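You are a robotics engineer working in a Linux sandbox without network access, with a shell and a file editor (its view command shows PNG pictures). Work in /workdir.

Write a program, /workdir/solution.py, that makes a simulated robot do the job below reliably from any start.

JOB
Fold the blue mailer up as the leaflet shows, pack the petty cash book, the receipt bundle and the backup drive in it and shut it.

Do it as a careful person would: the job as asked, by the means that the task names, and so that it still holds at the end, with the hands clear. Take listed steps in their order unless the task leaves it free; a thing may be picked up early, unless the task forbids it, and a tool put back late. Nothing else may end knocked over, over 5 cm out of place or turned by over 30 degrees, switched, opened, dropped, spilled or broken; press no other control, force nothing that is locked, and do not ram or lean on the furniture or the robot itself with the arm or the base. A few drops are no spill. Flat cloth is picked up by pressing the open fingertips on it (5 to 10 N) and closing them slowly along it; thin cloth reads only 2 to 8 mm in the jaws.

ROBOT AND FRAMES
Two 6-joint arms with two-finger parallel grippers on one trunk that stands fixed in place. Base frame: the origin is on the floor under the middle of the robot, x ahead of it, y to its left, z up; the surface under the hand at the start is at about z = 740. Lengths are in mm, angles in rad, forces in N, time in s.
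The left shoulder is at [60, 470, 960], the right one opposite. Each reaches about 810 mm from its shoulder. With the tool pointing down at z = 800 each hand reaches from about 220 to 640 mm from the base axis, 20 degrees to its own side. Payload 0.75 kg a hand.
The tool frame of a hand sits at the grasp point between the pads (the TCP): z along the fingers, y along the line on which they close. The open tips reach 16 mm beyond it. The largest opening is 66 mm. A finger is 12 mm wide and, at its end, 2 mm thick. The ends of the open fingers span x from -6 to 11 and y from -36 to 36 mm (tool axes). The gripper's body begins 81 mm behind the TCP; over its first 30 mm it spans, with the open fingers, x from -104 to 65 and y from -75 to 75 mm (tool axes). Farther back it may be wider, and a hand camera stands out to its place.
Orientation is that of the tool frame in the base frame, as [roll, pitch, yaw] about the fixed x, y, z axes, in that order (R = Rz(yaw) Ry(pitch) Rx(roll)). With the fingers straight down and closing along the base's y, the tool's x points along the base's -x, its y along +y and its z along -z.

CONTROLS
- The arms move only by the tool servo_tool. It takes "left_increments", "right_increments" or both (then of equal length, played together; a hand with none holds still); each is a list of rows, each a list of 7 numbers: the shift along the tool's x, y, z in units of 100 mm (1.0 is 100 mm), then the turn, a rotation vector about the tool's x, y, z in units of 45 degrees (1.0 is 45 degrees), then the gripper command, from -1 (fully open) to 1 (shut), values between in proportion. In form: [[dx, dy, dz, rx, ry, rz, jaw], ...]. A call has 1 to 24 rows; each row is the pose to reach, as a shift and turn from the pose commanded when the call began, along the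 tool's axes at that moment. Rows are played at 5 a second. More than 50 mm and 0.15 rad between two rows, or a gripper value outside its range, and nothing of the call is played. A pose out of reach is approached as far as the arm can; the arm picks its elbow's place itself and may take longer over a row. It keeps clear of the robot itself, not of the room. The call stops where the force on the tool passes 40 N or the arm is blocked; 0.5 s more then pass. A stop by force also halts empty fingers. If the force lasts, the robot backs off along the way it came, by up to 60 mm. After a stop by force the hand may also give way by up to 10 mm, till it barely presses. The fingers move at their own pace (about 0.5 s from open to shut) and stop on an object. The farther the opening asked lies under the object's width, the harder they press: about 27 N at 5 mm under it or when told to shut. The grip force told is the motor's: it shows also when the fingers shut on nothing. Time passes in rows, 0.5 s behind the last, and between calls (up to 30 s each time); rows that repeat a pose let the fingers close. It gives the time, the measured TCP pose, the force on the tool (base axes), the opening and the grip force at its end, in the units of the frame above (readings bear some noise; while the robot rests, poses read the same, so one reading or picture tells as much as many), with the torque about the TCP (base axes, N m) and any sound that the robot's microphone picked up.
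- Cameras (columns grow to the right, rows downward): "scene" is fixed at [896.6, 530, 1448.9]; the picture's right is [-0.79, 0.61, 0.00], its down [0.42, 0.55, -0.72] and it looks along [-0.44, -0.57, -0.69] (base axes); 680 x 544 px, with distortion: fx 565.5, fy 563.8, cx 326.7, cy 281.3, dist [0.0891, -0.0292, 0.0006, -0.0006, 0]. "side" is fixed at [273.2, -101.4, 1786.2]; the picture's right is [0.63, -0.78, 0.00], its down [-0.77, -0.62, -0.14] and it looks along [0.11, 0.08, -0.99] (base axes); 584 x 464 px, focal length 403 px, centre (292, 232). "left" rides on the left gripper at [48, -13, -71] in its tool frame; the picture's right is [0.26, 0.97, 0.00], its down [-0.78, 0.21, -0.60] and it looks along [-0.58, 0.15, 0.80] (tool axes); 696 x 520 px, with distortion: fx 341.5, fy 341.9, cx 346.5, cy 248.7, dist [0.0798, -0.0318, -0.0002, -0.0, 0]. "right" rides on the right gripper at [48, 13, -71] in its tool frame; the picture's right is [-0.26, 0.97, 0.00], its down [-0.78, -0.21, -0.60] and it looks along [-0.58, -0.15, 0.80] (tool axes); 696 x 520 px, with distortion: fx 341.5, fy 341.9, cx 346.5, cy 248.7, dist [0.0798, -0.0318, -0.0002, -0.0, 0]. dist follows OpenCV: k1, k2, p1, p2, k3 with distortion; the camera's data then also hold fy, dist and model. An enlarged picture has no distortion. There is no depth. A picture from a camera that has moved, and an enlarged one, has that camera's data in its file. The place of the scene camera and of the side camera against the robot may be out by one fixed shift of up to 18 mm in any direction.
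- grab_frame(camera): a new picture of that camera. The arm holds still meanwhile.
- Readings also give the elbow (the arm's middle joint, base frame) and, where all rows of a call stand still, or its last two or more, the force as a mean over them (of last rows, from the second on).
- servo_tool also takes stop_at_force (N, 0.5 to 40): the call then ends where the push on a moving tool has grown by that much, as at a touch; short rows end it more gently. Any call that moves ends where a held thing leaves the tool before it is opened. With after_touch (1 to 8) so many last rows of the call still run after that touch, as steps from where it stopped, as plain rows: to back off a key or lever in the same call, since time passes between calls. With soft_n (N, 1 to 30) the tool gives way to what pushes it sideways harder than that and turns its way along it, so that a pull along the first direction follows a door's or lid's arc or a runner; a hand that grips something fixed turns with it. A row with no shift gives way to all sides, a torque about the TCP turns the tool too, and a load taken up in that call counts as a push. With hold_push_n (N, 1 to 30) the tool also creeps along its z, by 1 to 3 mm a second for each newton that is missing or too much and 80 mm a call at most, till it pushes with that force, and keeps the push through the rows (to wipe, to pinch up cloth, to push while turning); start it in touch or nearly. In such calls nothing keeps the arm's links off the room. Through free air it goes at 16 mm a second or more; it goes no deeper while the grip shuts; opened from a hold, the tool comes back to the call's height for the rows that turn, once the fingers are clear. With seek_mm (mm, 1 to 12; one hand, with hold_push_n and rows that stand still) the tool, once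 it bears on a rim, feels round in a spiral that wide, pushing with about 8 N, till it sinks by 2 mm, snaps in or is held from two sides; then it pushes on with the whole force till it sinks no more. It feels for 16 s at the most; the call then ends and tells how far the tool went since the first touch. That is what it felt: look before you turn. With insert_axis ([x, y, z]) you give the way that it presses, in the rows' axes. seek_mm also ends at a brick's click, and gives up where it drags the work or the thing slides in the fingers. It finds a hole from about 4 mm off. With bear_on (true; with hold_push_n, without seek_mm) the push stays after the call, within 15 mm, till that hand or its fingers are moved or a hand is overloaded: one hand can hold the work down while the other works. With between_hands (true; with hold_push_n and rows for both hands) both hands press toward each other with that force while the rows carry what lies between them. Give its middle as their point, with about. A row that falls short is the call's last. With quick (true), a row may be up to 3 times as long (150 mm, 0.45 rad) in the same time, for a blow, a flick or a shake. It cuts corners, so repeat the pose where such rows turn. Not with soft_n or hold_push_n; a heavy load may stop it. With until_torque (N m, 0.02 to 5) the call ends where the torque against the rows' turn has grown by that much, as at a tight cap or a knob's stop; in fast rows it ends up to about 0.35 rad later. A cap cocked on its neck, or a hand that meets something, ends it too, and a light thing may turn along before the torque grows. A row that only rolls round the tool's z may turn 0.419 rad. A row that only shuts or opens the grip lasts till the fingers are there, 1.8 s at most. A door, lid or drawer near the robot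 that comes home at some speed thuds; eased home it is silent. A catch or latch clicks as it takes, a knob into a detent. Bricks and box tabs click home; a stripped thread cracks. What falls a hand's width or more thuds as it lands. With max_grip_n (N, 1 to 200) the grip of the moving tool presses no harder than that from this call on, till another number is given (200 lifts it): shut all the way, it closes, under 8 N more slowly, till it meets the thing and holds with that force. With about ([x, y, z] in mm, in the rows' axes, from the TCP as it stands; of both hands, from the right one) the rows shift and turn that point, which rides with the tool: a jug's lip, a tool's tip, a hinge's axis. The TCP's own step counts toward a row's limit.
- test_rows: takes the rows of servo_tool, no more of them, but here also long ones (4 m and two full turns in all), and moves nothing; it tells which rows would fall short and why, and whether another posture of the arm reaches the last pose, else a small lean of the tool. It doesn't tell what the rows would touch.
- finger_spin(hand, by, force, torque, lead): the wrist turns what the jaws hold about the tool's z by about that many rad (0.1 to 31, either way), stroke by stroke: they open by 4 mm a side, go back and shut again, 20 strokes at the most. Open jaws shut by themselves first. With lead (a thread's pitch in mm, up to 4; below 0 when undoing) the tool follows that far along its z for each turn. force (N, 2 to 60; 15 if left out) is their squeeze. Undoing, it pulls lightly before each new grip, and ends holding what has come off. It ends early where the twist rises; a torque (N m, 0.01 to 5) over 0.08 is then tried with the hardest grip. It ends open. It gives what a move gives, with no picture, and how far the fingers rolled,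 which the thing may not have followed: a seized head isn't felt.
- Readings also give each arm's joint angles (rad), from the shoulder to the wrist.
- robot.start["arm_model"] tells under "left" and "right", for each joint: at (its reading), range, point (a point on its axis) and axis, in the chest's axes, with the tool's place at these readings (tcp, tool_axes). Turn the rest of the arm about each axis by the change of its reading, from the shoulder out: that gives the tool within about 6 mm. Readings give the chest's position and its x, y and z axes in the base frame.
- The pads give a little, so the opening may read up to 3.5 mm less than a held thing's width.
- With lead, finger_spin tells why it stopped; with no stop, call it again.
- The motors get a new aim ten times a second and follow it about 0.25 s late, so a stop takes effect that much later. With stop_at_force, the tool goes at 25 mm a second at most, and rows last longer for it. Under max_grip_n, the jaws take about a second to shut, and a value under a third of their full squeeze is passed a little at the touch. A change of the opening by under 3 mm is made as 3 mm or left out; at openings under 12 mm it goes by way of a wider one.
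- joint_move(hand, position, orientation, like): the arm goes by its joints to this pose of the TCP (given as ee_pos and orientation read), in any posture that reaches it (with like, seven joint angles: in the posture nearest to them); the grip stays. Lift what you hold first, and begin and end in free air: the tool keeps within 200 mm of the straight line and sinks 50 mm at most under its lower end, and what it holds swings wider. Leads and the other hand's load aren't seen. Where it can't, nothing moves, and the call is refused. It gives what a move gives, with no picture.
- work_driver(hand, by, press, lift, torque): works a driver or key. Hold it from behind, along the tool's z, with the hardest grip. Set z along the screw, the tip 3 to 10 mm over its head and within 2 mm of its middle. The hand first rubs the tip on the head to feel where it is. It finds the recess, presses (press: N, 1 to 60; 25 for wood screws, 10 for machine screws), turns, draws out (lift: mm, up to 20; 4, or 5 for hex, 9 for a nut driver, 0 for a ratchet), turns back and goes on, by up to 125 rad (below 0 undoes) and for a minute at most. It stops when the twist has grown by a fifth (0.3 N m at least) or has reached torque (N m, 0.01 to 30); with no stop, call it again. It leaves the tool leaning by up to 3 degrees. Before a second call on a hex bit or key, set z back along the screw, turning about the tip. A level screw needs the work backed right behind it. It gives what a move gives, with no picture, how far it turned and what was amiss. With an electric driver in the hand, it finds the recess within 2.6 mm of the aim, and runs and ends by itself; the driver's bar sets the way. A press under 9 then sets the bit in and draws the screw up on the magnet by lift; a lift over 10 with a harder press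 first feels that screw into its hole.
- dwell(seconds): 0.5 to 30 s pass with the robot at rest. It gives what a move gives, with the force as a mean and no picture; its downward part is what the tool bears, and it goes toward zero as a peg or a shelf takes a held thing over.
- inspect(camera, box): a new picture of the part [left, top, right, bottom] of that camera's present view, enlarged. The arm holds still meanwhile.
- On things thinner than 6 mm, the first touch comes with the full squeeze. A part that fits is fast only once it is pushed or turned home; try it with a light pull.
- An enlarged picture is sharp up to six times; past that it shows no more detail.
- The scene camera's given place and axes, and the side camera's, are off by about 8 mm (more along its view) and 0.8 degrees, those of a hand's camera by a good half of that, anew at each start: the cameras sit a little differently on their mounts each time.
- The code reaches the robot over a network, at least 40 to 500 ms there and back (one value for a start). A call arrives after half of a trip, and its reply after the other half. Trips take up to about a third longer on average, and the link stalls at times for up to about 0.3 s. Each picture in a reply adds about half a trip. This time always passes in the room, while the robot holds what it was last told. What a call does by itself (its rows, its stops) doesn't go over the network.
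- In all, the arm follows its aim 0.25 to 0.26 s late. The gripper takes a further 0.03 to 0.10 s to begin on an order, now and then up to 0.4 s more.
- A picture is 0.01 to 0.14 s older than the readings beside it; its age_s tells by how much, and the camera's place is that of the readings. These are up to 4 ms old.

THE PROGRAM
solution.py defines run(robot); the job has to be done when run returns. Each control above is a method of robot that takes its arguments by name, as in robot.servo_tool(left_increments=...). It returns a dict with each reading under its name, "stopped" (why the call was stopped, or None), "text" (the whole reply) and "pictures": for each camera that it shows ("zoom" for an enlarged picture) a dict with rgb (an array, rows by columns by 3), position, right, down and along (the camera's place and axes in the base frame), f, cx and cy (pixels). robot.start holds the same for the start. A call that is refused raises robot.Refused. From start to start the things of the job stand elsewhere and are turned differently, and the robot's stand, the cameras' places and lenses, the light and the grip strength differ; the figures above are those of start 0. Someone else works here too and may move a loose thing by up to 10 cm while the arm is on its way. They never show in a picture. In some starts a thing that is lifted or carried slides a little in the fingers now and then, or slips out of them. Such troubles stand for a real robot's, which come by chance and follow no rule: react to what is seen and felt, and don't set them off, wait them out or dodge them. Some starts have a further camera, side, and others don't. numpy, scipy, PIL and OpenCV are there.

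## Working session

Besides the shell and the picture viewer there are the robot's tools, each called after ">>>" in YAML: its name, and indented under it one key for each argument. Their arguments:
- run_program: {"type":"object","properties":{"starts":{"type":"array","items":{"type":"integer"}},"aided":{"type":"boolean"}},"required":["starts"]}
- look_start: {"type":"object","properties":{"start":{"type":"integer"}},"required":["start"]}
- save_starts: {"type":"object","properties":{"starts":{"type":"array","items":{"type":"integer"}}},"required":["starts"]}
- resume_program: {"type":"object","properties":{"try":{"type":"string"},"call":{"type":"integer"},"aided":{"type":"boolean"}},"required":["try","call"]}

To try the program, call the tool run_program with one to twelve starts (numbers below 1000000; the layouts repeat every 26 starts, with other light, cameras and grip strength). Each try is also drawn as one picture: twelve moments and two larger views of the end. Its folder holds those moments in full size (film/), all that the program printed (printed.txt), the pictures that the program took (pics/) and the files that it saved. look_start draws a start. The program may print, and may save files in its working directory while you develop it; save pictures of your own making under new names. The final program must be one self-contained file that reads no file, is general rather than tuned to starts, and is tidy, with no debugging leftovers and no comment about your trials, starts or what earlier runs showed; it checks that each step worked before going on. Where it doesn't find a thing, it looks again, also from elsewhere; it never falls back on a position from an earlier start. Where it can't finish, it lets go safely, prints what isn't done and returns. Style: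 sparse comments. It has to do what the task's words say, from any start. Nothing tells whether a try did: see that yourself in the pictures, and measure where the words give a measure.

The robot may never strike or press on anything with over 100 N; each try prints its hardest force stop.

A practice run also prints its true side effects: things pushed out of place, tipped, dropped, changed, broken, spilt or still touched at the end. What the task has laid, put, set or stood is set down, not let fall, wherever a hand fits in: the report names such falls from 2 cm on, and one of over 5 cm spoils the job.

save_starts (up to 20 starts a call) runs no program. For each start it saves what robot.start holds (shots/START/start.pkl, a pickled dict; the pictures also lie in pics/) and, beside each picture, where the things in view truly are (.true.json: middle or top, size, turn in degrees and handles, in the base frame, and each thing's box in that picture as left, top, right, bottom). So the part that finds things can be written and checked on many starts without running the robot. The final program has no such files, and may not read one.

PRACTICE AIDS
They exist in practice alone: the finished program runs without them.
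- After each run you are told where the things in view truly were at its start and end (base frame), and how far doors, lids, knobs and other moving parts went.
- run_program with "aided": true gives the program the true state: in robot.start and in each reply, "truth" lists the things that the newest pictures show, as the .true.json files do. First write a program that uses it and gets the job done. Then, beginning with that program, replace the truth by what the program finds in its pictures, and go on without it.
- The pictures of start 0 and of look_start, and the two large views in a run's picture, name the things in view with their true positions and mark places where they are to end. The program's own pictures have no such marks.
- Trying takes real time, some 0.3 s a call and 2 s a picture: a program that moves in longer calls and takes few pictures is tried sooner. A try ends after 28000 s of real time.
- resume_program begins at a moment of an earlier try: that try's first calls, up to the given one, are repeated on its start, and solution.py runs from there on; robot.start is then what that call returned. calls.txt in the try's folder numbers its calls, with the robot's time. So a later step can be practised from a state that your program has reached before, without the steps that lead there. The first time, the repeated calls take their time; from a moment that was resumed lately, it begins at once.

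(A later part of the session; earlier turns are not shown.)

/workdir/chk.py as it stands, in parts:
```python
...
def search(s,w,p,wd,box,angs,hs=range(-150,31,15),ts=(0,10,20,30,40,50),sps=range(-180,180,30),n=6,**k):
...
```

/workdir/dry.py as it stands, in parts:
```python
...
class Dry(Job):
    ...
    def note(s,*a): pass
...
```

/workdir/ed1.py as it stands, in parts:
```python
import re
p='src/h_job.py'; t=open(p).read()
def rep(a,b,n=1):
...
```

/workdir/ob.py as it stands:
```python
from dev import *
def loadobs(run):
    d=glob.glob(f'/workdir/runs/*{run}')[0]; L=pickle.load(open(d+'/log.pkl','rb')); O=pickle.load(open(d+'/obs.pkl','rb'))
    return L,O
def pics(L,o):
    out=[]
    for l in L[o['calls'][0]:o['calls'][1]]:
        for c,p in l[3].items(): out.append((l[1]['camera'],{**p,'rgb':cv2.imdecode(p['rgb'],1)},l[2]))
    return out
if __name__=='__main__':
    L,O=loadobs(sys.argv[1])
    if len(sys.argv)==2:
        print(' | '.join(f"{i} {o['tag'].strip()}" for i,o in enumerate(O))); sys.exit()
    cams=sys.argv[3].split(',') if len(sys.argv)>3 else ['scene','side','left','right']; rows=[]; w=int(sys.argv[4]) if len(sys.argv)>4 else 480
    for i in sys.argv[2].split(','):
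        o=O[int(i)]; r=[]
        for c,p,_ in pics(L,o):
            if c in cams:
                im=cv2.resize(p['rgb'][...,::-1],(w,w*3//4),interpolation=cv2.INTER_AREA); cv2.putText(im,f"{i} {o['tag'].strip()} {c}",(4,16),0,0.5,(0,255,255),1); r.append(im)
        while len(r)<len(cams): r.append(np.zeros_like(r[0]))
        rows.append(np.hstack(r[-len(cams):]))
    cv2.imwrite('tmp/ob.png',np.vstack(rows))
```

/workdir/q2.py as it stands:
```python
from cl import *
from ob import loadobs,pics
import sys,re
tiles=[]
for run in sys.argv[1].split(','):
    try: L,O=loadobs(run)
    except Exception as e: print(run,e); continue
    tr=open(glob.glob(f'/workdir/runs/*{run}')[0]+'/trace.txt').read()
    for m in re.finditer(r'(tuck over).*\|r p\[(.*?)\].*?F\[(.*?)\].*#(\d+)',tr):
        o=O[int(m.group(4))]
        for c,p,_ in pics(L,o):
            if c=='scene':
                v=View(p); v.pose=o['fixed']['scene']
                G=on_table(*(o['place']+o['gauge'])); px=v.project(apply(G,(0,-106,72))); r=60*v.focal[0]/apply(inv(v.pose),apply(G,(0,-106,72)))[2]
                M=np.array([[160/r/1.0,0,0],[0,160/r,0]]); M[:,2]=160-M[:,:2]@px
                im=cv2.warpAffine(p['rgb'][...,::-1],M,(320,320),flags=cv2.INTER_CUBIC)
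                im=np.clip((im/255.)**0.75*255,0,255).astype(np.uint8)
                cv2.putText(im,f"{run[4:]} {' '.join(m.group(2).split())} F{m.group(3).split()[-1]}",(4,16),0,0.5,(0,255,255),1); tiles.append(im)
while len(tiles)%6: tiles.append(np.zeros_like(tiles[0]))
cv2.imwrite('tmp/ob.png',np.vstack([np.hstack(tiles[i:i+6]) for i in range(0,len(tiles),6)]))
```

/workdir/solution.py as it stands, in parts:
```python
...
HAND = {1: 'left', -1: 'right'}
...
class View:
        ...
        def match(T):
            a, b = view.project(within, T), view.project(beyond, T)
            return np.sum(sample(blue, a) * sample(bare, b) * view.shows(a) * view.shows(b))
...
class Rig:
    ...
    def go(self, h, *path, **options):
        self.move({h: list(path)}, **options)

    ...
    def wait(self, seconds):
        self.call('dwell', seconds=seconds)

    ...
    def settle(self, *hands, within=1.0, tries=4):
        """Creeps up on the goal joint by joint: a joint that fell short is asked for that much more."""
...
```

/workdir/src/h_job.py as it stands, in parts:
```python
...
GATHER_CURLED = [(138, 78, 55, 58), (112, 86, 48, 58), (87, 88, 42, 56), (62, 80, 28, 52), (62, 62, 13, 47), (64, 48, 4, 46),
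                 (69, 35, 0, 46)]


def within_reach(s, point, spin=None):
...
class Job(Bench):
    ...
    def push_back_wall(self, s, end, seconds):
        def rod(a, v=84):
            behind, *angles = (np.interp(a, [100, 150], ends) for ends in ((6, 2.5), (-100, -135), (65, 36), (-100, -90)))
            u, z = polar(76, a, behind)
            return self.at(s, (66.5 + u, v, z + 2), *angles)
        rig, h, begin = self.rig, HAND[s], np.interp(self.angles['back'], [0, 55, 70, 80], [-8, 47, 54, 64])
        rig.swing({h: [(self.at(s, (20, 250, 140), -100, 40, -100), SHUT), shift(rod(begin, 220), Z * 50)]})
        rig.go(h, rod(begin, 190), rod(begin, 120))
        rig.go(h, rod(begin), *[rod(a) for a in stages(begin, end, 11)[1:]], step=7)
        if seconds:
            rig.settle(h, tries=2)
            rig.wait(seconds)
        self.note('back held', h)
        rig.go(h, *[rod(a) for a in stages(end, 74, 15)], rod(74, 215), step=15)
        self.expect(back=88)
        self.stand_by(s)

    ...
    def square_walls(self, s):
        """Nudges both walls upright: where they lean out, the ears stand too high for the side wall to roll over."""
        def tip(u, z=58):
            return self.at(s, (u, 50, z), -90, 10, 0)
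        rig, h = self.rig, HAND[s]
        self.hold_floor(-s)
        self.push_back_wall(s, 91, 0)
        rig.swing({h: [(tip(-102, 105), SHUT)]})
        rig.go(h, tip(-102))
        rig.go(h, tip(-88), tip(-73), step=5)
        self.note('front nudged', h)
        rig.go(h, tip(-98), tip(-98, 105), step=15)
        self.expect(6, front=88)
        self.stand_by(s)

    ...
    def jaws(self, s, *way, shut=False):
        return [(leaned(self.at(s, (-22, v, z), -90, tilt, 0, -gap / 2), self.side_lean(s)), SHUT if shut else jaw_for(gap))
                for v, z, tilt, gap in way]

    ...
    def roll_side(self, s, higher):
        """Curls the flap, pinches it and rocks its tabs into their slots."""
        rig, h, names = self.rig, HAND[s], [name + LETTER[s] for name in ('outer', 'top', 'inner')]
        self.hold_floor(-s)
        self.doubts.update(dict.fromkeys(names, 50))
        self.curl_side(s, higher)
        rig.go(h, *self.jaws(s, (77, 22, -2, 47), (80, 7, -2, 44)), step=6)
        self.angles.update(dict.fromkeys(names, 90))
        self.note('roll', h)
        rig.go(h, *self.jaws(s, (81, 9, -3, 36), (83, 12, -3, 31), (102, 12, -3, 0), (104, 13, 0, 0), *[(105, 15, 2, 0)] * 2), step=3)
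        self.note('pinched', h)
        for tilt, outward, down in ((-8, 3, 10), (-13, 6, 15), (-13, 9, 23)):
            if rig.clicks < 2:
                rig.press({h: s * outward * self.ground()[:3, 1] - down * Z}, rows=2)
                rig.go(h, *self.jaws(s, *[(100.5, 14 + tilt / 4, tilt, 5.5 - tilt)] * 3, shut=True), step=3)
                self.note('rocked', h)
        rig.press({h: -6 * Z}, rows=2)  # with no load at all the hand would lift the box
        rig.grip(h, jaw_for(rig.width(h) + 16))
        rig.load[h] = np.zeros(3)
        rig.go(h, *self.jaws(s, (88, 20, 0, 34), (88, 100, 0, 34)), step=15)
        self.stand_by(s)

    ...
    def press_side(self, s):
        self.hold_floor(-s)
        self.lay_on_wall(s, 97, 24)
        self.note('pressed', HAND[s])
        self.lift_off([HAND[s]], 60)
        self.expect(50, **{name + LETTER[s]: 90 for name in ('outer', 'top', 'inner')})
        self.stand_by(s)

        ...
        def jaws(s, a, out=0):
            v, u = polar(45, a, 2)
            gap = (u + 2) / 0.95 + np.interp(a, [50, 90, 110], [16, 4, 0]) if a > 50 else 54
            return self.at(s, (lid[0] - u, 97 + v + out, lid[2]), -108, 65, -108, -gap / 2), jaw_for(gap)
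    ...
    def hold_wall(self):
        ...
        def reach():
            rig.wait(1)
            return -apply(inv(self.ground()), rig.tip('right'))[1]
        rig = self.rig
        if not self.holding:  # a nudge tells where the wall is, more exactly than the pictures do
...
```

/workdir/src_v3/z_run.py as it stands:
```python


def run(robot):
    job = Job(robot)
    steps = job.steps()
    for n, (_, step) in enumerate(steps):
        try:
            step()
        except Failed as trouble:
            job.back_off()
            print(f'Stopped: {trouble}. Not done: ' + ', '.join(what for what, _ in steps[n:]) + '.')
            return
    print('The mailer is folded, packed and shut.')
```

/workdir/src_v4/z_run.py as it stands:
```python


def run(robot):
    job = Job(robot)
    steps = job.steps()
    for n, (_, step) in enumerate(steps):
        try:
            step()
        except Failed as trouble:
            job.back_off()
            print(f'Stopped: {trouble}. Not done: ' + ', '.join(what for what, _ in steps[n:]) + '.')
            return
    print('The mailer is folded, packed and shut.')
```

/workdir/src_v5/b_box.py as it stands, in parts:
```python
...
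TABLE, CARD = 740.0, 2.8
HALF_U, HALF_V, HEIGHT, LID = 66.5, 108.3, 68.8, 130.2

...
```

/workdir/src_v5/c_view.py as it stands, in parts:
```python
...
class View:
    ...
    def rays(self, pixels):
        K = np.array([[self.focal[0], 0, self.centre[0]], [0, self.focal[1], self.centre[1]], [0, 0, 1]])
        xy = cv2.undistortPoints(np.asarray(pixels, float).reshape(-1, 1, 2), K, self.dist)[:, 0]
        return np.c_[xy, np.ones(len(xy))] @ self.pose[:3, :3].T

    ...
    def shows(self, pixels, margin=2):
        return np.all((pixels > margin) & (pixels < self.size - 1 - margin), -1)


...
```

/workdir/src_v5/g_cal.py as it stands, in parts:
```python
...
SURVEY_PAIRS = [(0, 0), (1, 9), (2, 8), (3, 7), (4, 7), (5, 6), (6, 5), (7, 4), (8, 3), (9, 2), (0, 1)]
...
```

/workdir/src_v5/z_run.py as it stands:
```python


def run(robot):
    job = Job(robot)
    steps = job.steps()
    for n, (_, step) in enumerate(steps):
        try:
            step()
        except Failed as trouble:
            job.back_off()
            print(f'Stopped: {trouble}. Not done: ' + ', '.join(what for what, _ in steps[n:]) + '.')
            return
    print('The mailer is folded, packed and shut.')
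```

>>> resume_program:
  try: "069_start66"
  call: 819
  aided: true

```text
start 66: the program ran to its end; ended at 1617 s after 88 calls; force stops 0; side effects: none; picture: runs/070_start66/film.png
truly, at the start (base frame, mm): blue mailer middle [278.0, -8.0, 741.0], turned -72.0 degrees; petty cash book middle [569.0, -243.0, 748.0], turned 73.0 degrees; blue mailer inside top [282.0, -7.0, 743.0], turned -72.0 degrees; receipt bundle middle [438.0, -347.0, 748.0], turned -8.0 degrees; backup drive middle [656.0, 234.0, 748.0], turned -32.0 degrees; blue mailer back wall middle [374.0, 23.0, 741.0], turned to -0.0 degrees (shut 90.0, open 0.0); blue mailer left back ear middle [332.0, 151.0, 741.0], turned to 0.0 degrees (shut 90.0, open 0.0); blue mailer left outer wall middle [234.0, 128.0, 741.0], turned to 0.0 degrees (shut 90.0, open 0.0); blue mailer left lid wing middle [432.0, 170.0, 741.0], turned to 0.0 degrees (shut 90.0, open 0.0); blue mailer lid middle [469.0, 53.0, 741.0], turned to 0.0 degrees (shut 90.0, open 0.0); blue mailer left wall top middle [223.0, 164.0, 741.0], turned to 0.0 degrees (shut 90.0, open 0.0); blue mailer left inner wall middle [211.0, 199.0, 741.0], turned to 0.0 degrees (shut 90.0, open 0.0); blue mailer front wall middle [182.0, -39.0, 741.0], turned to 0.0 degrees (shut 90.0, open 0.0); blue mailer left front ear middle [142.0, 90.0, 741.0], turned to -0.0 degrees (shut 90.0, open 0.0); blue mailer right back ear middle [414.0, -106.0, 741.0], turned to 0.0 degrees (shut 90.0, open 0.0); blue mailer tuck flap middle [560.0, 82.0, 741.0], turned to -0.0 degrees (shut 90.0, open 0.0)
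truly, at the end (base frame, mm): blue mailer middle [393.0, 5.0, 741.0], turned -89.0 degrees; petty cash book middle [384.0, -9.0, 751.0], turned 1.0 degrees; blue mailer inside top [397.0, 6.0, 743.0], turned -89.0 degrees; receipt bundle middle [384.0, -9.0, 766.0], turned 0.0 degrees; backup drive middle [380.0, 12.0, 781.0], turned 1.0 degrees; blue mailer left wall top middle [391.0, 111.0, 810.0], turned to 92.2 degrees (shut 90.0, open 0.0); blue mailer right wall top middle [394.0, -100.0, 810.0], turned to 93.6 degrees (shut 90.0, open 0.0); blue mailer left front ear middle [354.0, 110.0, 775.0], turned to 89.6 degrees (shut 90.0, open 0.0); blue mailer right front ear middle [357.0, -100.0, 775.0], turned to 89.6 degrees (shut 90.0, open 0.0); blue mailer left lid wing middle [391.0, 102.0, 782.0], turned to 91.4 degrees (shut 90.0, open 0.0); blue mailer left outer wall middle [391.0, 114.0, 776.0], turned to 89.6 degrees (shut 90.0, open 0.0); blue mailer right lid wing middle [394.0, -90.0, 782.0], turned to 92.3 degrees (shut 90.0, open 0.0); blue mailer right outer wall middle [394.0, -103.0, 776.0], turned to 89.6 degrees (shut 90.0, open 0.0); blue mailer left inner wall middle [391.0, 107.0, 776.0], turned to 87.3 degrees (shut 90.0, open 0.0); blue mailer right inner wall middle [394.0, -96.0, 776.0], turned to 85.8 degrees (shut 90.0, open 0.0); blue mailer left back ear middle [427.0, 111.0, 774.0], turned to 89.6 degrees (shut 90.0, open 0.0)
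truly, parts that move: blue mailer back wall turns from 90 (shut) to 0 (open) degrees: -0 at the start, -0 to 149.2 on the way, 91.1 at the end; blue mailer left back ear turns from 90 (shut) to 0 (open) degrees: 0 at the start, -32.2 to 148.2 on the way, 89.6 at the end; blue mailer left outer wall turns from 90 (shut) to 0 (open) degrees: 0 at the start, -0.4 to 90.4 on the way, 89.6 at the end; blue mailer left lid wing turns from 90 (shut) to 0 (open) degrees: 0 at the start, -17.8 to 156 on the way, 91.4 at the end; blue mailer lid turns from 90 (shut) to 0 (open) degrees: 0 at the start, -1.7 to 91.2 on the way, 91 at the end; blue mailer left wall top turns from 90 (shut) to 0 (open) degrees: 0 at the start, 0 to 98.3 on the way, 92.2 at the end; blue mailer left inner wall turns from 90 (shut) to 0 (open) degrees: 0 at the start, 0 to 111.7 on the way, 87.3 at the end; blue mailer front wall turns from 90 (shut) to 0 (open) degrees: 0 at the start, 0 to 154.4 on the way, 89.3 at the end
DONE t=1614 helped 0
```

```bash
cd /workdir; cat runs/070_start66/trace.txt | cut -c1-220; python3 q2.py 070_start66
```

```text
== 9 shutting the lid
> folding the tuck flap 100
1490 obs [392 5 1.2]  #0
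1494   felt 101.6 [392 6 1.2]  |r p[   1 -110   55] m[ 1 -1 -3] F[-3 -3  4] w64 #1
1514 obs [392 6 1.2]  #2
1514   laid [392 6 1.2]  |r p[   2 -101   76] m[2 1 0] F[-1  1 13] w64 #3
1528   tuck gripped [392 6 1.2]  |l p[ 66  51 245] m[-2  1  0] F[2 0 8] w2 #4
1541   tuck held [393 5 1.0] tuck=100 |l p[ 27  51 194] m[2 1 0] F[-3  5  4] w2 |r p[   2 -102   76] m[3 1 0] F[-1  0 15] w64 #5
1552 obs [393 5 1.0] tuck=58 #6
MARK tuck call 870
> shutting the lid 12
1572   tuck over [393 5 0.8] lid=56 tuck=106 |l p[-29   2 116] m[-3 -3  3] F[-3 -4  8] w50 |r p[   2 -101   76] m[3 1 0] F[ 0  0 14] w64 #7
1579   tuck in [393 5 0.8] lid=72 tuck=103 |l p[-33   4  87] m[-3 -2  1] F[-2 -1  6] w57 |r p[   2 -101   76] m[3 1 0] F[ 1  1 14] w64 #8
1589   down [393 5 0.8] lid=90 tuck=90 |l p[-65   5  72] m[2 0 2] F[ 2 -2  4] w65 |r p[   2 -101   76] m[3 1 0] F[-1  1 14] w64 #9
1599   pressed [393 5 0.8]  |l p[-66   6  69] m[ 1  1 -1] F[ 4 -7 13] w65 #10
1614 obs [393 5 0.9]  #11 e.wingL-28 e.wingR-13
MARK 9 call 907
DONE t=1614 helped 0
```

View /workdir/tmp/ob.png

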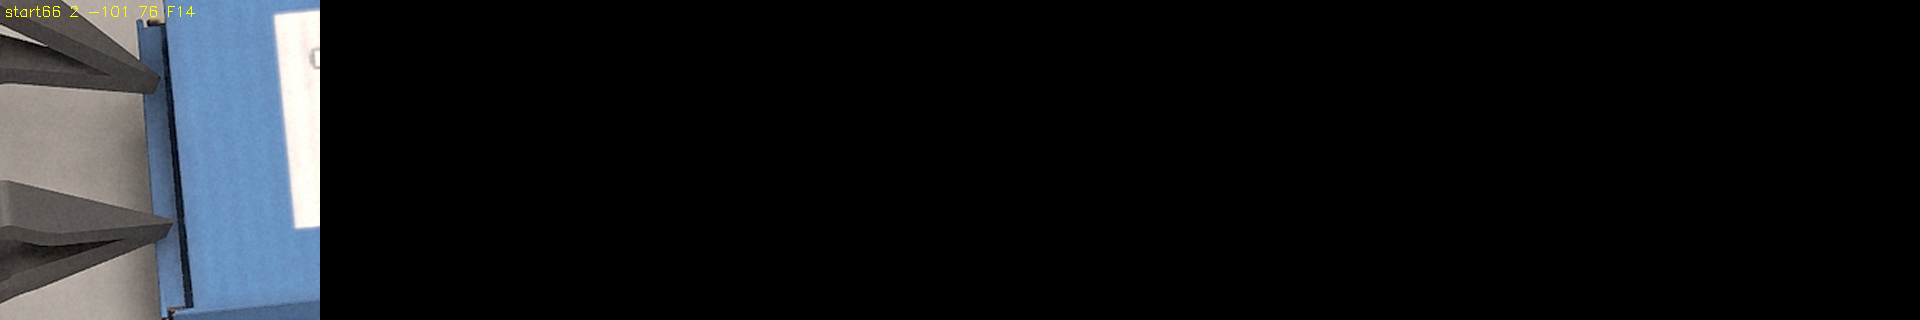

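```bash
cd /workdir; sed -n 1,59p src/a_core.py; cat src/c_view.py; sed -n 1,22p src/d_err.py; sed -n 48,109p src/d_err.py
```

```text
"""Folds a roll-end mailer with two arms, packs three things into it and shuts it."""
import re
from contextlib import suppress
from functools import cached_property

import cv2
import numpy as np
from scipy.optimize import least_squares
from scipy.spatial.transform import Rotation

HANDS = ('left', 'right')
SIDE = {'left': 1, 'right': -1}
HAND = {1: 'left', -1: 'right'}
X, Y, Z = np.eye(3)


class Failed(Exception):
    pass


def vec(*a):
    return np.array(a, float)


def unit(v):
    return np.asarray(v, float) / np.linalg.norm(v)


def cosd(a):
    return np.cos(np.radians(a))


def sind(a):
    return np.sin(np.radians(a))


def wrap(a, period=360.0):
    return (a + period / 2) % period - period / 2


def rot(w):
    return cv2.Rodrigues(np.asarray(w, float))[0]


def turn(axis, degrees):
    return rot(np.asarray(axis, float) * np.radians(degrees))


def rotvec(R):
    return Rotation.from_matrix(R).as_rotvec()


def frame(R=None, p=(0, 0, 0)):
    T = np.eye(4)
    if R is not None:
        T[:3, :3] = R
    T[:3, 3] = p
    return T



# ---------------------------------------------------------------- pictures

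class View:
    """A picture with its lens; `pose` is the camera's frame (right, down, along) in the base frame."""

    def __init__(self, picture):
        self.rgb = np.asarray(picture['rgb']).astype(np.float32)
        axes = np.array([picture['right'], picture['down'], picture['along']], float).T
        self.pose = frame(Rotation.from_matrix(axes).as_matrix(), picture['position'])
        self.focal = vec(picture['f'], picture.get('fy') or picture['f'])
        self.centre = vec(picture['cx'], picture['cy']) - 0.5
        self.dist = np.zeros(5) if picture.get('dist') is None else np.array(picture['dist'], float)
        self.size = vec(*self.rgb.shape[1::-1])
        self.blue = self.rgb[..., 2] - self.rgb[..., 0]
        self.hidden = np.zeros(self.rgb.shape[:2], np.float32)

    @cached_property
    def signs(self):
        """Tint toward blue (without the camera's colour cast), brightness and what the arms hide."""
        red, green, blue = cv2.split(cv2.GaussianBlur(self.rgb, (0, 0), 0.7))
        tint = (blue - red) / (blue + red + 14)
        card = tint[(tint > 0.14) & (blue > 80)]
        cast = float(np.clip(np.median(card) - 0.31, -0.11, 0.03)) if card.size > 2000 else -0.04
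        return cv2.merge([tint - cast, np.log(green + blue + 25), self.hidden])

    def project(self, P, pose=None):
        q = apply(inv(self.pose if pose is None else pose), P)
        depth = np.maximum(q[..., 2], 1e-3)
        x, y = np.clip(q[..., 0] / depth, -4, 4), np.clip(q[..., 1] / depth, -4, 4)
        k1, k2, p1, p2, k3 = self.dist
        r2 = np.minimum(x * x + y * y, 2.0)
        d = 1 + r2 * (k1 + r2 * (k2 + r2 * k3))
        return np.stack([x * d + 2 * p1 * x * y + p2 * (r2 + 2 * x * x),
                         y * d + p1 * (r2 + 2 * y * y) + 2 * p2 * x * y], -1) * self.focal + self.centre

    def rays(self, pixels):
        K = np.array([[self.focal[0], 0, self.centre[0]], [0, self.focal[1], self.centre[1]], [0, 0, 1]])
        xy = cv2.undistortPoints(np.asarray(pixels, float).reshape(-1, 1, 2), K, self.dist)[:, 0]
        return np.c_[xy, np.ones(len(xy))] @ self.pose[:3, :3].T

    def on_plane(self, pixels, z):
        d = self.rays(pixels)
        return self.pose[:3, 3] + d * ((z - self.pose[2, 3]) / d[:, 2:])

    def shows(self, pixels, margin=2):
        return np.all((pixels > margin) & (pixels < self.size - 1 - margin), -1)


def sample(image, pixels):
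    m = np.asarray(pixels, np.float32)
    m = m[:, None] if m.ndim == 2 else m
    out = cv2.remap(image, m[..., 0], m[..., 1], cv2.INTER_LINEAR, borderMode=cv2.BORDER_REPLICATE)
    return out[:, 0] if np.ndim(pixels) == 2 else out


def screen_normals(view, P, along, out):
    """Pixels of edge points, and the unit normals of the edges in the picture on the side of `out`."""
    px = view.project(P)
    t = view.project(P + along) - px
    n = np.c_[t[:, 1], -t[:, 0]] / (np.linalg.norm(t, axis=1, keepdims=True) + 1e-9)
    return px, n * np.sign(np.sum(n * (view.project(P + out) - px), 1, keepdims=True) + 1e-12)


def peaks(score, steps):
    """Place of each row's largest value, between the samples."""
    i = np.clip(score.argmax(1), 1, score.shape[1] - 2)
    rows = np.arange(len(score))
    a, b, c = score[rows, i - 1], score[rows, i], score[rows, i + 1]
    return steps[i] + np.clip(0.5 * (a - c) / np.minimum(a - 2 * b + c, -1e-6), -1, 1) * (steps[1] - steps[0]), i


def rim_edges(view, pose, reach):
    """Finds the flat blank's rim near where `pose` puts it: rim indices, pixels found, their normals."""
    P = apply(pose, RIM + Z * CARD / 2)
    out = RIM_NORMALS @ pose[:3, :3].T
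    px, n = screen_normals(view, P, np.cross(Z, out), out)
    steps = np.arange(-reach, reach + 0.1, 0.5)
    line = px[:, None] + n[:, None] * steps[None, :, None]
    drop = sample(view.blue, line - n[:, None]) - sample(view.blue, line + n[:, None])
    offset, i = peaks(drop * (1 - 0.4 * np.abs(steps) / reach), steps)
    found = px + n * offset[:, None]
    near, far = sample(view.rgb, found - 3 * n), sample(view.rgb, found + 5 * n)
    good = (view.shows(found, 6) & (drop[np.arange(len(i)), i] > 14) & (np.abs(offset) < reach - 0.6)
            & (near[:, 2] > 1.35 * near[:, 0] + 10) & (near[:, 2] > 70) & (far[:, 0] > 0.5 * near[:, 2])
            & (far[:, 2] < 1.25 * far[:, 0]) & (sample(view.hidden, found) < 0.1))
    return np.flatnonzero(good), found[good], n[good]


# ---------------------------------------------------------------- the arms' shape and errors

MOUNT = {1: frame(rot(np.radians([-31.17, -23.97, 72.43])), (48.21, -12.69, -70.83)),
         -1: frame(rot(np.radians([-25.70, -33.37, 100.79])), (48.21, 12.69, -70.83))}
TIP = vec(3.3, 0, 16.3)


def block(xs, ys, zs):
    return np.array([(x, y, z) for x in xs for y in ys for z in zs], float)


FINGER = np.vstack([block((-2, 8.5), (0, 2), (16.3,)), block((-18.5, 16), (2.5, 20), (-20,)),
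                    block((-28, 27), (3.5, 25), (-44,)), block((-22, 24), (3.5, 25), (-75,))])
BODY = [block((-22, 28), (-75, 75), (-97, -76)), block((-104, -55), (-23, 23), (-135, -88)),
        block((-55, -20), (-15, 15), (-130, -98)), block((42, 65), (-23, 23), (-92, -70)),
        block((-30, 30), (-30, 30), (-140, -97))]
LIMBS = [(1, block((-25, 75), (-30, 30), (0, 325))), (2, block((-25, 205), (-28, 28), (-25, 25))),
         (3, block((0, 120), (-35, 35), (-25, 25))), (4, block((-20, 70), (-32, 32), (-22, 58)))]




def search_blank(views):
    """Rough x, y and yaw of the flat blank, by laying its shape over what the pictures show of the table."""
    cell = 4.0
    xs, ys = np.arange(-150, 950, cell), np.arange(-700, 700, cell)
    grid = np.stack([*np.meshgrid(xs, ys, indexing='ij'), np.full((len(xs), len(ys)), TABLE + CARD)], -1)
    votes = np.zeros(grid.shape[:2], np.float32)
    for view in views:
        px = view.project(grid)
        blue, bare = colour_masks(sample(view.rgb, px))
        votes += (blue * 1.0 - bare) * view.shows(px) * (sample(view.hidden, px) < 0.5) * (grid[..., 0] > 195)
    span = np.arange(-88, 89) * cell
    local = np.stack(np.meshgrid(span, span, indexing='ij'), -1).reshape(-1, 2)
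    shape = on_blank(local).reshape(len(span), -1).astype(np.float32)
    best = (-np.inf,)
    for yaw in range(-90, 91, 2):
        turned = cv2.warpAffine(shape, cv2.getRotationMatrix2D((88, 88), yaw, 1), shape.shape)
        score = cv2.matchTemplate(votes, turned, cv2.TM_CCORR)
        i, j = np.unravel_index(score.argmax(), score.shape)
        best = max(best, (score[i, j] / shape.sum(), xs[i + 88], ys[j + 88], yaw))
    return vec(*best[1:]) if best[0] > 0.3 else None


def sight_blank(view, pose, rough):
    """The camera's pose in the blank's frame with the square root of its information, or None."""
    if rough:
        blue, bare = (cv2.GaussianBlur(m * (1 - view.hidden), (0, 0), 3) for m in colour_masks(view.rgb))
        within, beyond = apply(pose, RIM - 6 * RIM_NORMALS), apply(pose, RIM + 6 * RIM_NORMALS)

        def match(T):
            a, b = view.project(within, T), view.project(beyond, T)
            return np.sum(sample(blue, a) * sample(bare, b) * view.shows(a) * view.shows(b))
        swings = np.arange(-rough, rough + 0.1)
        view.pose = max((view.pose @ nudge(vec(0, 0, 0, a, b, c)) for a in swings for b in swings for c in swings[::2]),
                        key=match)
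    for reach in (14, 10, 6, 3, 3):
        index, found, normals = rim_edges(view, pose, reach)
        if len(index) < 50:
            return None
        P, start = apply(pose, RIM[index] + Z * CARD / 2), view.pose
        fit = least_squares(lambda x: np.r_[np.sum((view.project(P, start @ nudge(x)) - found) * normals, 1), 0.02 * x],
                            np.zeros(6), loss='cauchy', f_scale=max(0.5, reach / 5))
        view.pose = start @ nudge(fit.x)
    if np.percentile(np.abs(fit.fun[:-6]), 75) > 0.7:
        return None
    spread = np.linalg.inv(fit.jac.T @ fit.jac) * 0.8 ** 2 + np.diag(vec(0.6, 0.6, 0.6, 0.12, 0.12, 0.12) ** 2)
    return inv(pose) @ view.pose, np.linalg.cholesky(np.linalg.inv(spread)).T


def adjust(sightings, place):
    """Fits the blank's place and both arms' errors to the hand cameras' sightings of the blank."""
    usual = np.tile(vec(1, 1, 1, 2.5, 2.5, 2.5, 5, 5, 5, 0.5, 0.5, 0.5), 2)

    def misfits(x):
        out = []
        for s, q, seen, weight in sightings:
            D = inv(on_table(*x[:3]) @ seen) @ camera_pose(s, q, x[3:15] if s == 1 else x[15:])
            out.append(weight @ np.r_[D[:3, 3], np.degrees(rotvec(D[:3, :3]))])
        return np.r_[np.ravel(out), x[3:] / usual, (x[:3] - place) / 30]
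    x = least_squares(misfits, np.r_[place, np.zeros(24)], loss='soft_l1', f_scale=2.0).x
    return x[:3], {'left': x[3:15], 'right': x[15:]}, np.linalg.norm(misfits(x)[:-27].reshape(-1, 6), axis=1)
```

```bash
cd /workdir; cat src/f_track.py src/f_xitems.py src/g_cal.py
```

```text
# ---------------------------------------------------------------- following the mailer as it is folded

NAMES = list(PANELS)
PARENT = [NAMES.index(PANELS[name][0] or name) for name in NAMES]
CARRIES = np.eye(len(NAMES), dtype=bool)
for child in range(1, len(NAMES)):
    CARRIES[:, child] |= CARRIES[:, PARENT[child]]
MAP_ORIGIN = vec(-140, -256)
JUMP = 7.0
SCANS = [[[i], [i + 1, i + 2]] if name.startswith('outer') else [[i]]
         for i, name in enumerate(NAMES) if not name.startswith(('floor', 'top', 'inner'))]


def panel_map():
    """Which panel each square millimetre of the flat blank belongs to."""
    labels = np.full((512, 472), -1, np.int16)
    for i, name in enumerate(NAMES):
        cv2.fillPoly(labels, [np.round((PANELS[name][3] - MAP_ORIGIN) * 16).astype(np.int32)], i, shift=4)
    return labels


def panel_at(P):
    u, v = (np.clip(P[..., k] - MAP_ORIGIN[k] + 0.5, 0, PANEL_MAP.shape[1 - k] - 1).astype(np.int16) for k in (0, 1))
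    return PANEL_MAP[v, u]


def panel_edges():
    """Samples of all outlines: points, outward normals, panel, and the crease that they lie on (0 for a cut edge)."""
    rims = [rim_samples(PANELS[name][3], 7) for name in NAMES]
    panel = np.concatenate([[i] * len(points) for i, (points, _) in enumerate(rims)])
    points, normals = map(np.vstack, zip(*rims))
    other, parent = panel_at(points + 1.5 * normals), np.array(PARENT)
    return points, normals, panel, np.select([other < 0, parent[panel] == other, parent[other] == panel], [0, panel, other])


PANEL_MAP = panel_map()
EDGE, EDGE_OUT, EDGE_PANEL, EDGE_CREASE = panel_edges()


def all_frames(states):
    """Panel frames for rows of (x, y, yaw, crease angles)."""
    T = np.tile(np.eye(4), (len(states), len(NAMES), 1, 1))
    for i, name in enumerate(NAMES):
        _, point, axis, _ = PANELS[name]
        R = T[:, i, :3, :3] = Rotation.from_rotvec(np.radians(states[:, [2 + i]]) * (axis if i else Z)).as_matrix()
        if i:
            T[:, i, :3, 3] = point - R @ point
            T[:, i] = T[:, PARENT[i]] @ T[:, i]
        else:
            T[:, 0, :3, 3] = np.c_[states[:, :2], np.full(len(states), TABLE + CARD / 2)]
    return T


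def in_sight(T, eye, P):
    """Whether no panel stands between the eye and the points; all are given for several states."""
    R, t = T[..., :3, :3].astype(np.float32), T[..., None, :3, 3].astype(np.float32)
    c, p = (eye.astype(np.float32) - t) @ R, (P[:, None].astype(np.float32) - t) @ R
    behind = (c[..., 2] * p[..., 2] < 0) & (np.abs(p[..., 2]) > 0.3)
    share = p[..., 2:] / np.where(behind, p[..., 2] - c[..., 2], 1)[..., None]
    hit = panel_at(p[..., :2] + share * (c[..., :2] - p[..., :2]))
    return ~np.any(behind & (hit == np.arange(len(NAMES))[:, None]), 1)


class Outline:
    """The edges `index` as a camera would see them in each of the states, and what its picture shows there."""

    def __init__(self, view, states, T, index, step, count, rigid=False):
        panel, crease, eye = EDGE_PANEL[index], EDGE_CREASE[index], view.pose[:3, 3]
        R, t = T[..., :3, :3][:, panel], T[..., :3, 3][:, panel]
        face = np.sign(np.sum((eye - t) * R[..., 2], -1, keepdims=True)) * CARD / 2
        fold = np.where(crease > 0, states[:, 2 + crease], 0)
        out = np.einsum('kmij,mj->kmi', R, EDGE_OUT[index])
        mitre = np.tan(np.radians(np.clip(fold, -100, 100)) / 2)[..., None]
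        self.points = P = t + np.einsum('kmij,mj->kmi', R, EDGE[index]) + face * (R[..., 2] - mitre * out)
        depth = (P - eye) @ view.pose[:3, 2]
        scale = view.focal[0] / np.maximum(depth, 20)
        self.pixels = px = view.project(P)
        along, across = view.project(P + np.cross(R[..., 2], out)) - px, view.project(P + out) - px
        length = np.linalg.norm(along, axis=-1) + 1e-9
        n = along[..., ::-1] * (1, -1) / length[..., None]
        width = np.sum(n * across, -1)
        self.normals = n = n * np.sign(width)[..., None]
        self.spacing = np.maximum(step * scale, 1.2)
        line = px[..., None, :] + (n * self.spacing[..., None])[..., None, :] * np.arange(-count - 1, count + 2)[:, None]
        tint, light, hidden = np.moveaxis(sample(view.signs, line.reshape(len(T), -1, 2)).reshape(*line.shape[:3], 3), -1, 0)
        card = np.clip((tint - 0.1) / 0.12, 0, 1)
        cut = np.clip((tint[..., :-2] - tint[..., 2:]) / 0.22, 0, None)
        shade = np.abs(light[..., :-2] - light[..., 2:]) / 0.3 * card[..., 2:]
        self.strength = np.maximum(cut, np.minimum(shade, 0.6 + 0.1 * shade)) * np.maximum(card[..., :-2], 0.0)
        self.card = card[..., :count + 1].max(-1)
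        seen = in_sight(T[:1], eye, P[:1]) if rigid else in_sight(T, eye, P)
        self.weight = (seen * (depth > 30) * view.shows(px, 4) * (hidden.max(-1) < 0.1) * np.minimum(length / scale, 1)
                       * np.clip(np.abs(width) / scale / 0.15 - 0.6, 0, 1)
                       * np.where(crease > 0, np.clip(np.abs(fold) / 60 - 0.3, 0, 0.5), 1))

    def score(self):
        taper = 1 - 0.5 * np.linspace(-1, 1, self.strength.shape[-1]) ** 2
        return np.sum(self.weight * (np.max(np.minimum(self.strength, 1) * taper, -1) + 0.4 * self.card - 0.7), -1)


def scores(views, states, index, step, rigid=False):
    """How well each state fits the pictures; card under the table counts against it."""
    out = []
    for part in np.array_split(states, 1 + len(states) // 300):
        T = all_frames(part)
        outlines = [Outline(view, part, T, index, step, 2, rigid) for view in views]
        out.append(sum(o.score() for o in outlines) - np.clip(TABLE - 4 - outlines[0].points[..., 2].min(1), 0, None))
    return np.concatenate(out)


def edges_of(panels, without, most):
    """Edge samples of the panels and what hangs on them, but for what hangs on the creases `without`."""
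    index = np.flatnonzero((CARRIES[panels].any(0) & ~CARRIES[without].any(0))[EDGE_PANEL])
    return index[::1 + len(index) // most]


def grid_of(*axes):
    return np.stack(np.meshgrid(*axes), -1).reshape(-1, len(axes))


def scan_place(views, state, doubtful, spans, steps):
    grid = grid_of(*[np.arange(-a, a + 0.1, b) for a, b in zip(spans, steps)])
    states = state + np.pad(grid[np.argsort(np.abs(grid / steps).sum(1))], ((0, 0), (0, len(CREASES))))
    state = states[scores(views, states, edges_of([0], doubtful, 160), 0.4 * steps[0], True).argmax()]
    return refine(views, state, np.r_[8, 8, 3, np.ones(len(CREASES))], (2,))[0]


def scan_creases(views, state, groups, spreads, doubtful):
    """The likeliest angles of groups of creases that bend alike; far from the expected ones only on clear evidence."""
    axes, ways, own = [], np.zeros((len(groups), len(state))), sum(groups, [])
    index = edges_of(own, [i for i in doubtful if i > max(own)], 90)
    for group, way in zip(groups, ways):
        way[np.add(group, 2)] = 1 / len(group)
        step = np.degrees(3.5 / np.ptp(EDGE[index] @ np.cross(Z, PANELS[NAMES[group[0]]][2])))
        offsets = np.arange(-int(220 / step), int(220 / step)) * step
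        axes.append(offsets[(np.abs(state @ way + offsets / len(group) - 40) < 80) | (offsets == 0)])
    grid = grid_of(*axes)
    states = state + grid @ ways
    costs = 1.5 * np.abs(grid / [spreads[2 + group[-1]] for group in groups]).sum(1)
    values = scores(views, states, index, 1.2)
    return states[np.argmax(values - np.where(values > JUMP, np.minimum(costs, JUMP), costs))]


def refine(views, state, spreads, steps):
    """Draws the model's edges onto those in the pictures; gives the state, and for each panel how much of the
    outline that it carries was found and how much should have been."""
    index, size, expected = np.arange(len(EDGE)), len(state), state
    prior = np.r_[spreads, np.tile([1.5, 1.5], len(views))] ** -2.0
    for step in steps:
        T, parts = all_frames(state[None]), []
        for k, view in enumerate(views):
            o = Outline(view, state[None], T, index, step, 5)
            P, n, strength, ticks = o.points[0], o.normals[0], o.strength[0], np.arange(-5.0, 6)
            offset, best = peaks(strength * (1 - 0.012 * ticks ** 2), ticks)
            sure = np.clip(strength[index, best] * 2 - 0.7, 0, 1) * (np.abs(offset) < 4.5)
            pull = np.stack([np.sum((view.project(P + d) - o.pixels[0]) * n, 1) for d in np.eye(3)], 1)
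            J = np.zeros((len(P), len(prior)))
            J[:, :2], J[:, size + 2 * k:size + 2 * k + 2] = pull[:, :2], n
            for i, name in enumerate(NAMES):
                _, point, axis, _ = PANELS[name]
                arm = np.cross(T[0, i, :3, :3] @ (axis if i else Z), P - apply(T[0, i], point if i else np.zeros(3)))
                J[:, 2 + i] = np.radians(np.sum(pull * arm, 1)) * CARRIES[i, EDGE_PANEL]
            noise = np.hypot(np.linalg.norm(pull, axis=1) * max(step, 0.6), 0.6)
            part = J / noise[:, None], offset * o.spacing[0] / noise, o.weight[0], sure
            parts.append([a[o.weight[0] > 0] for a in part])
        J, miss, shown, sure = map(np.concatenate, zip(*parts))
        gap, change = np.pad(expected - state, (0, 2 * len(views))), np.zeros(len(prior))
        for _ in range(6):
            w = 0.3 * shown * sure / (1 + (miss - J @ change) ** 2) ** 1.5
            change = np.linalg.solve(J.T @ (J * w[:, None]) + np.diag(prior), J.T @ (w * miss) + prior * gap)
        state = state + change[:size]
    telling = np.minimum(np.abs(J[:, 2:size]) / 0.4, 1)
    return state, (shown * sure * (np.abs(miss - J @ change) < 2)) @ telling, shown @ telling


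def track(views, state, spreads, far=False):
    """Place and crease angles of the mailer, starting from what they should be, give or take `spreads`."""
    doubtful = [i for i in range(1, len(NAMES)) if spreads[2 + i] > 8]
    moved = scan_place(views, state, doubtful, *(((150, 150, 36), (10, 10, 3)) if far else ((24, 24, 7.5), (8, 8, 2.5))))
    fits = []
    for guess in (moved, state)[:1 + np.any(np.abs(moved - state)[:3] > (4, 4, 1.5))]:
        for left_out in (doubtful, []):  # a wall or lid that seems to have swung is tried again with its flaps on
            found = guess
            for groups in SCANS:
                for part in [groups] if groups[0][0] in doubtful else [[group] for group in groups]:
                    if spreads[2 + part[0][0]] > 1:
                        found = scan_creases(views, found, part, spreads, left_out)
            fits.append(refine(views, found, np.minimum(spreads, 6), (1.6, 1.0, 0.6, 0.6)))
            if np.abs(found - guess)[3:6].max() < 12:
                break
    return fits[scores(views, np.array([fit[0] for fit in fits]), np.arange(len(EDGE)), 0.7).argmax()]


# ---------------------------------------------------------------- finding the three things

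BOOK, RECEIPTS, DRIVE = 'petty cash book', 'receipt bundle', 'backup drive'
THINGS, THICK = (BOOK, RECEIPTS, DRIVE), 15.0
# patches of each top face and its shadow: from, to along it; from, to across it; how much brighter, redder and
# yellower than the table
LOOKS = {BOOK: [(-56, 56, -28, 28, -0.3, 1.0, 0.05), (-56, 56, 21, 28, -0.7, 0.15, 0), (14, 35, -17, 13, 0, 0.65, 0.25)],
         RECEIPTS: [(-65, 65, -36, 36, -0.13, 0, 0), (-57.5, 57.5, -28, 28, 0.15, 0, 0), (-3, 3, -28, 28, -0.08, 0.4, 0.65)],
         DRIVE: [(-50, 50, -27, 27, -0.9, 0, 0), (-17, 17, -21, 21, 0.25, 0, 0)]}
CLEARNESS = {BOOK: 1.0, RECEIPTS: 0.78, DRIVE: 1.0}  # white paper stands out less from a pale table


def seen_at(view, points):
    """Brightness, redness and yellowness at points, whether it is blue card, and how much the view of each is worth."""
    px, depth = view.project(points), apply(inv(view.pose), points)[..., 2]
    distance = np.linalg.norm(points - view.pose[:3, 3], axis=-1)
    steep = (view.pose[2, 3] - points[..., 2]) / distance
    red, green, blue = cv2.split(sample(view.rgb, px))
    tint, _, hidden = cv2.split(sample(view.signs, px))
    good = view.shows(px) & (depth > 0.55 * distance) & (hidden < 0.1) & (steep > 0.4)
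    return (np.log(np.stack([red + green + blue + 30, (red + 10) / (green + 10), (green + 10) / (blue + 10)], -1)),
            (tint > 0.22) & (blue > 45), good * np.minimum(view.focal[0] / np.maximum(depth, 40), 1.2) ** 2 * steep ** 4)


def from_above(views, middle, spans, cell, z):
    """The colours at height z, merged over the views; the table and the blue card count as zero."""
    def grid(spans, cell):
        axes = [m + np.arange(-int(a / cell), int(a / cell) + 1) * cell for m, a in zip(middle, spans)]
        return np.stack(np.meshgrid(*axes, [z], indexing='ij'), -1)[:, :, 0]
    points, around = grid(spans, cell), grid(np.maximum(spans, 200), 6)
    total, weights = np.zeros(points.shape), np.full(points.shape[:2], 1e-6)
    for view in views:
        signs, card, weight = seen_at(view, around)
        table = signs[(weight > 0) & ~card]
        if len(table) > 100:
            signs, card, weight = seen_at(view, points)
            total += (signs - np.median(table, 0)) * (weight * ~card)[..., None]
            weights += weight
    return points, np.clip(total / weights[..., None], (-1.2, -0.6, -0.5), (0.7, 1.2, 1.0)).astype(np.float32)


def match_item(name, picture, cell, yaws):
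    """The best match of a thing's look: score, row and column of its middle, yaw."""
    half = int(68 / cell)
    size = (2 * half + 1,) * 2
    span = np.arange(-half, half + 1) * cell
    x, y = np.meshgrid(span, span, indexing='ij')
    energy = (cv2.blur(picture ** 2, size) - cv2.blur(picture, size) ** 2).sum(-1)[half:-half, half:-half] * x.size
    best = []
    for yaw in yaws:
        a, b, look = x * cosd(yaw) + y * sind(yaw), y * cosd(yaw) - x * sind(yaw), np.zeros((*size, 3))
        for a0, a1, b0, b1, *colour in LOOKS[name]:
            cover = np.clip(np.min([a - a0, a1 - a, b - b0, b1 - b], 0) / cell + 0.5, 0, 1)
            look += (colour - look) * cover[..., None]
        look = (look - look.mean((0, 1))).astype(np.float32)
        own = np.sum(look ** 2)
        score = cv2.matchTemplate(picture, look, cv2.TM_CCORR) / np.sqrt(own * (np.maximum(energy, 0) + 0.15 * own))
        i, j = np.unravel_index(score.argmax(), score.shape)
        best.append((score[i, j] / CLEARNESS[name], i + half, j + half, yaw))
    return max(best)


def find_item(name, views, middle, spans, z=TABLE + THICK):
    """Score and (x, y, yaw of its length) of a thing whose middle lies within `spans` of `middle`."""
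    yaws = np.arange(0, 360 if name == BOOK else 180, 10)
    for cell in (3.0, 1.0):
        points, picture = from_above(views, middle, np.add(spans, 68), cell, z)
        score, i, j, yaw = match_item(name, picture, cell, yaws)
        middle, spans, yaws = points[i, j, :2], (12, 12), yaw + np.arange(-9, 10, 1.5)
    return score, vec(*middle, yaw)


def best_of(finds):
    return max(finds, key=lambda find: find[0])


# ---------------------------------------------------------------- getting to know the arms

def hand_pose(s, point, heading, tilt, spin):
    """Tool pose with the fingertips' middle at `point`; given for the left hand, mirrored for the right (s = -1)."""
    R = attitude(s * heading, tilt, s * spin)
    return frame(R, vec(1, s, 1) * point - R @ TIP)


def rest_pose(s):
    return hand_pose(s, (340, 390, 980), -90, 10, -60)


# fingertip place (y from the blank's middle), heading, tilt, spin
SURVEY = [((330, 230, 960), -90, 10, -50), ((300, 130, 930), -90, 0, -10), ((290, 40, 860), -70, 25, 10),
          ((330, -30, 850), -90, 35, 55), ((400, 40, 900), -90, 30, -60), ((470, 60, 900), -80, 20, -150),
          ((480, 190, 880), -130, 15, -170), ((400, 260, 840), -90, 15, -110), ((300, 270, 830), -90, 35, -70),
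          ((310, 200, 850), 0, 15, -20)]
SURVEY_PAIRS = [(0, 0), (1, 9), (2, 8), (3, 7), (4, 7), (5, 6), (6, 5), (7, 4), (8, 3), (9, 2), (0, 1)]


def survey(rig, place):
    """Looks at the flat blank from many postures; gives its place if the sightings agree."""
    sightings, across, misfit = [], np.clip(place[1], -50, 50), None
    for n, pair in enumerate(SURVEY_PAIRS):
        rig.swing({h: [hand_pose(SIDE[h], SURVEY[i][0] + Y * SIDE[h] * across, *SURVEY[i][1:])]
                   for h, i in zip(HANDS, pair)})
        for h in HANDS:
            view = rig.look(h)
            seen = sight_blank(view, on_table(*place), 8 if sum(s == SIDE[h] for s, *_ in sightings) < 3 else 2)
            if seen:
                sightings.append((SIDE[h], view.motors, *seen))
        if sightings:
            place, rig.error, misfit = adjust(sightings, place)
    rig.swing({h: [rest_pose(SIDE[h])] for h in HANDS})
    if min(sum(s == side for s, *_ in sightings) for side in (1, -1)) >= 7 and np.percentile(misfit, 90) < 8:
        return place


def calibrate(rig):
    """Learns the errors of the arms and of all cameras from the flat blank; gives the blank's place."""
    views = [rig.view(c, p) for c, p in rig.robot.start['pictures'].items()]
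    for h in HANDS:
        rig.jump(h, rest_pose(SIDE[h]))
    for _ in range(3):
        place = search_blank(views + [rig.look(c) for c in rig.fixed])
        place = None if place is None else survey(rig, place)
        if place is not None:
            break
        rig.error = {h: np.zeros(12) for h in HANDS}
        rig.swing({h: [hand_pose(SIDE[h], *SURVEY[0])] for h in HANDS})
        views = [rig.look(h) for h in HANDS]
        rig.swing({h: [rest_pose(SIDE[h])] for h in HANDS})
    else:
        raise Failed('the flat blank was not seen clearly')
    views = {c: rig.look(c) for c in rig.fixed}
    rig.fixed = {c: view for c, view in views.items() if sight_blank(view, on_table(*place), 3)}
    return place
```

```bash
cd /workdir; python3 - <<'E'
p='src/c_view.py'; s=open(p).read()
a=s.index('    def rays(self'); b=s.index('    def shows(self')
open(p,'w').write(s[:a]+s[b:])
p='src/z_run.py'; s=open(p).read()
open(p,'w').write(s.replace('except Failed as trouble','except Exception as trouble'))
E
cat > fin.py <<'E'
import glob,re,ast,collections
s=''.join(open(f).read() for f in sorted(glob.glob('/workdir/src/[a-z]_*.py')))
s=''.join(l for l in s.splitlines(True) if not re.match(r'\s*self\.(note|mark)\(',l))
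open('/workdir/solution.py','w').write(s)
tree=ast.parse(s); words=collections.Counter(re.findall(r'[A-Za-z_]\w*',s))
for n in ast.walk(tree):
    if isinstance(n,(ast.FunctionDef,ast.ClassDef)) and words[n.name]<2: print('unused',n.name)
    if isinstance(n,ast.FunctionDef):
        st={x.id for x in ast.walk(n) if isinstance(x,ast.Name) and isinstance(x.ctx,ast.Store)}|{a.arg for a in n.args.args}
        ld={x.id for x in ast.walk(n) if isinstance(x,ast.Name) and isinstance(x.ctx,ast.Load)}
        if st-ld-{'_','self'}: print('unused in',n.name,st-ld-{'_','self'})
for n in tree.body:
    if isinstance(n,ast.Assign):
        for x in ast.walk(n.targets[0]):
            if isinstance(x,ast.Name) and words[x.id]<2: print('unused',x.id)
L=s.splitlines(); print(len(L),'lines; longest',max(map(len,L)),[i+1 for i,l in enumerate(L) if len(l)>132])
print([w for w in('note','mark','open','pickle','truth','Spy') if re.search(r'\b'+w+r'\(',s)])
E
python3 fin.py; python3 -c "import solution"; grep -n '#' solution.py | grep -v '# ---' | cut -c1-190
```

```text
unused in survey {'n'}
unused run
unused HEIGHT
1848 lines; longest 134 [1562]
[]
449:        self.adrift = set(HANDS)  # hands whose commanded pose is known only roughly: at the start and after a stop
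870:        for left_out in (doubtful, []):  # a wall or lid that seems to have swung is tried again with its flaps on
886:# patches of each top face and its shadow: from, to along it; from, to across it; how much brighter, redder and
887:# yellower than the table
891:CLEARNESS = {BOOK: 1.0, RECEIPTS: 0.78, DRIVE: 1.0}  # white paper stands out less from a pale table
970:# fingertip place (y from the blank's middle), heading, tilt, spin
1022:# fingertip place, heading, tilt, spin: for looking at the mailer (in its frame) and at the table (in the base frame)
1026:# the leading fingertip's ways round a side flap: v, z, tilt of the tool, gap of the jaws
1406:        rig.press({'right': -13 * Z}, rows=2)  # an ear may lever the floor up on its way over the side flap
1473:        if k < 0 and ear < 25:  # from the front, so that the finger's flank passes the ear's end
1511:        self.pry(s, -12, 184.2, 67.3, 55, squeeze, 6)  # an inner crease bent further would later give way alone
1516:        return 16 - np.clip(0.55 * s * self.place[2], 0, 4.5)  # keeps the wrist from passing straight
1547:        if fresh:  # only a push just above the wall's narrow top bends both of its creases
1567:        rig.press({h: -6 * Z}, rows=2)  # with no load at all the hand would lift the box
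1622:        rig, pressed = self.rig, []  # a click between two calls goes unheard: then the wall has to stand a second pressing
1637:        for spin, back in ((None, 30), (None, 130), (130, 130), (45, 130), (-40, 130)):  # a lamp's glare hides it from some sides
1753:        if not self.holding:  # a nudge tells where the wall is, more exactly than the pictures do
1822:        self.expect(30, lid=55, tuck=75)  # taken for sprung open, until the pictures show it shut
```

```bash
cd /workdir; python3 - <<'E'
def edit(p,*pairs):
    s=open(p).read()
    for a,b in pairs:
        assert s.count(a)==1,(s.count(a),a); s=s.replace(a,b)
    open(p,'w').write(s)
edit('src/g_cal.py',("for n, pair in enumerate(SURVEY_PAIRS):","for pair in SURVEY_PAIRS:"))
edit('src/b_box.py',("HALF_U, HALF_V, HEIGHT, LID = 66.5, 108.3, 68.8, 130.2","HALF_U, HALF_V, LID = 66.5, 108.3, 130.2"))
edit('src/h_job.py',
("""        if seconds:
            rig.settle(h, tries=2)
            rig.wait(seconds)
""","""        if end > 100:
            rig.settle(h, tries=2)
        rig.wait(seconds)
"""),
("self.push_back_wall(s, 91, 0)","self.push_back_wall(s, 91, 0.5)"),
("""        self.note('front nudged', h)
""","""        rig.wait(0.5)
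        self.note('front nudged', h)
"""),
("""                self.note('rocked', h)
""","""                rig.wait(1)
                self.note('rocked', h)
"""),
("""        self.note('pressed', HAND[s])
""","""        self.rig.wait(1.5)
        self.note('pressed', HAND[s])
"""),
("""        rig.go(h, *self.jaws(s, (81, 9, -3, 36), (83, 12, -3, 31), (102, 12, -3, 0), (104, 13, 0, 0), *[(105, 15, 2, 0)] * 2), step=3)
""","""        rig.go(h, *self.jaws(s, *PINCH), step=3)
"""),
("""                 (69, 35, 0, 46)]
""","""                 (69, 35, 0, 46)]
PINCH = [(81, 9, -3, 36), (83, 12, -3, 31), (102, 12, -3, 0), (104, 13, 0, 0), (105, 15, 2, 0), (105, 15, 2, 0)]
"""))
E
grep -c HEIGHT *.py | grep -v ':0'; python3 dry.py 2 2>&1 | tail -3;  python3 fin.py; python3 -c "import solution"; cp solution.py tmp/final_b7.py
```

```text
solution.py:1
  File "/workdir/src/h_job.py", line 161, in see_to
    raise Failed(f'{what} did not succeed')
dev.Failed: shutting the lid did not succeed
unused run
1852 lines; longest 131 []
[]
```

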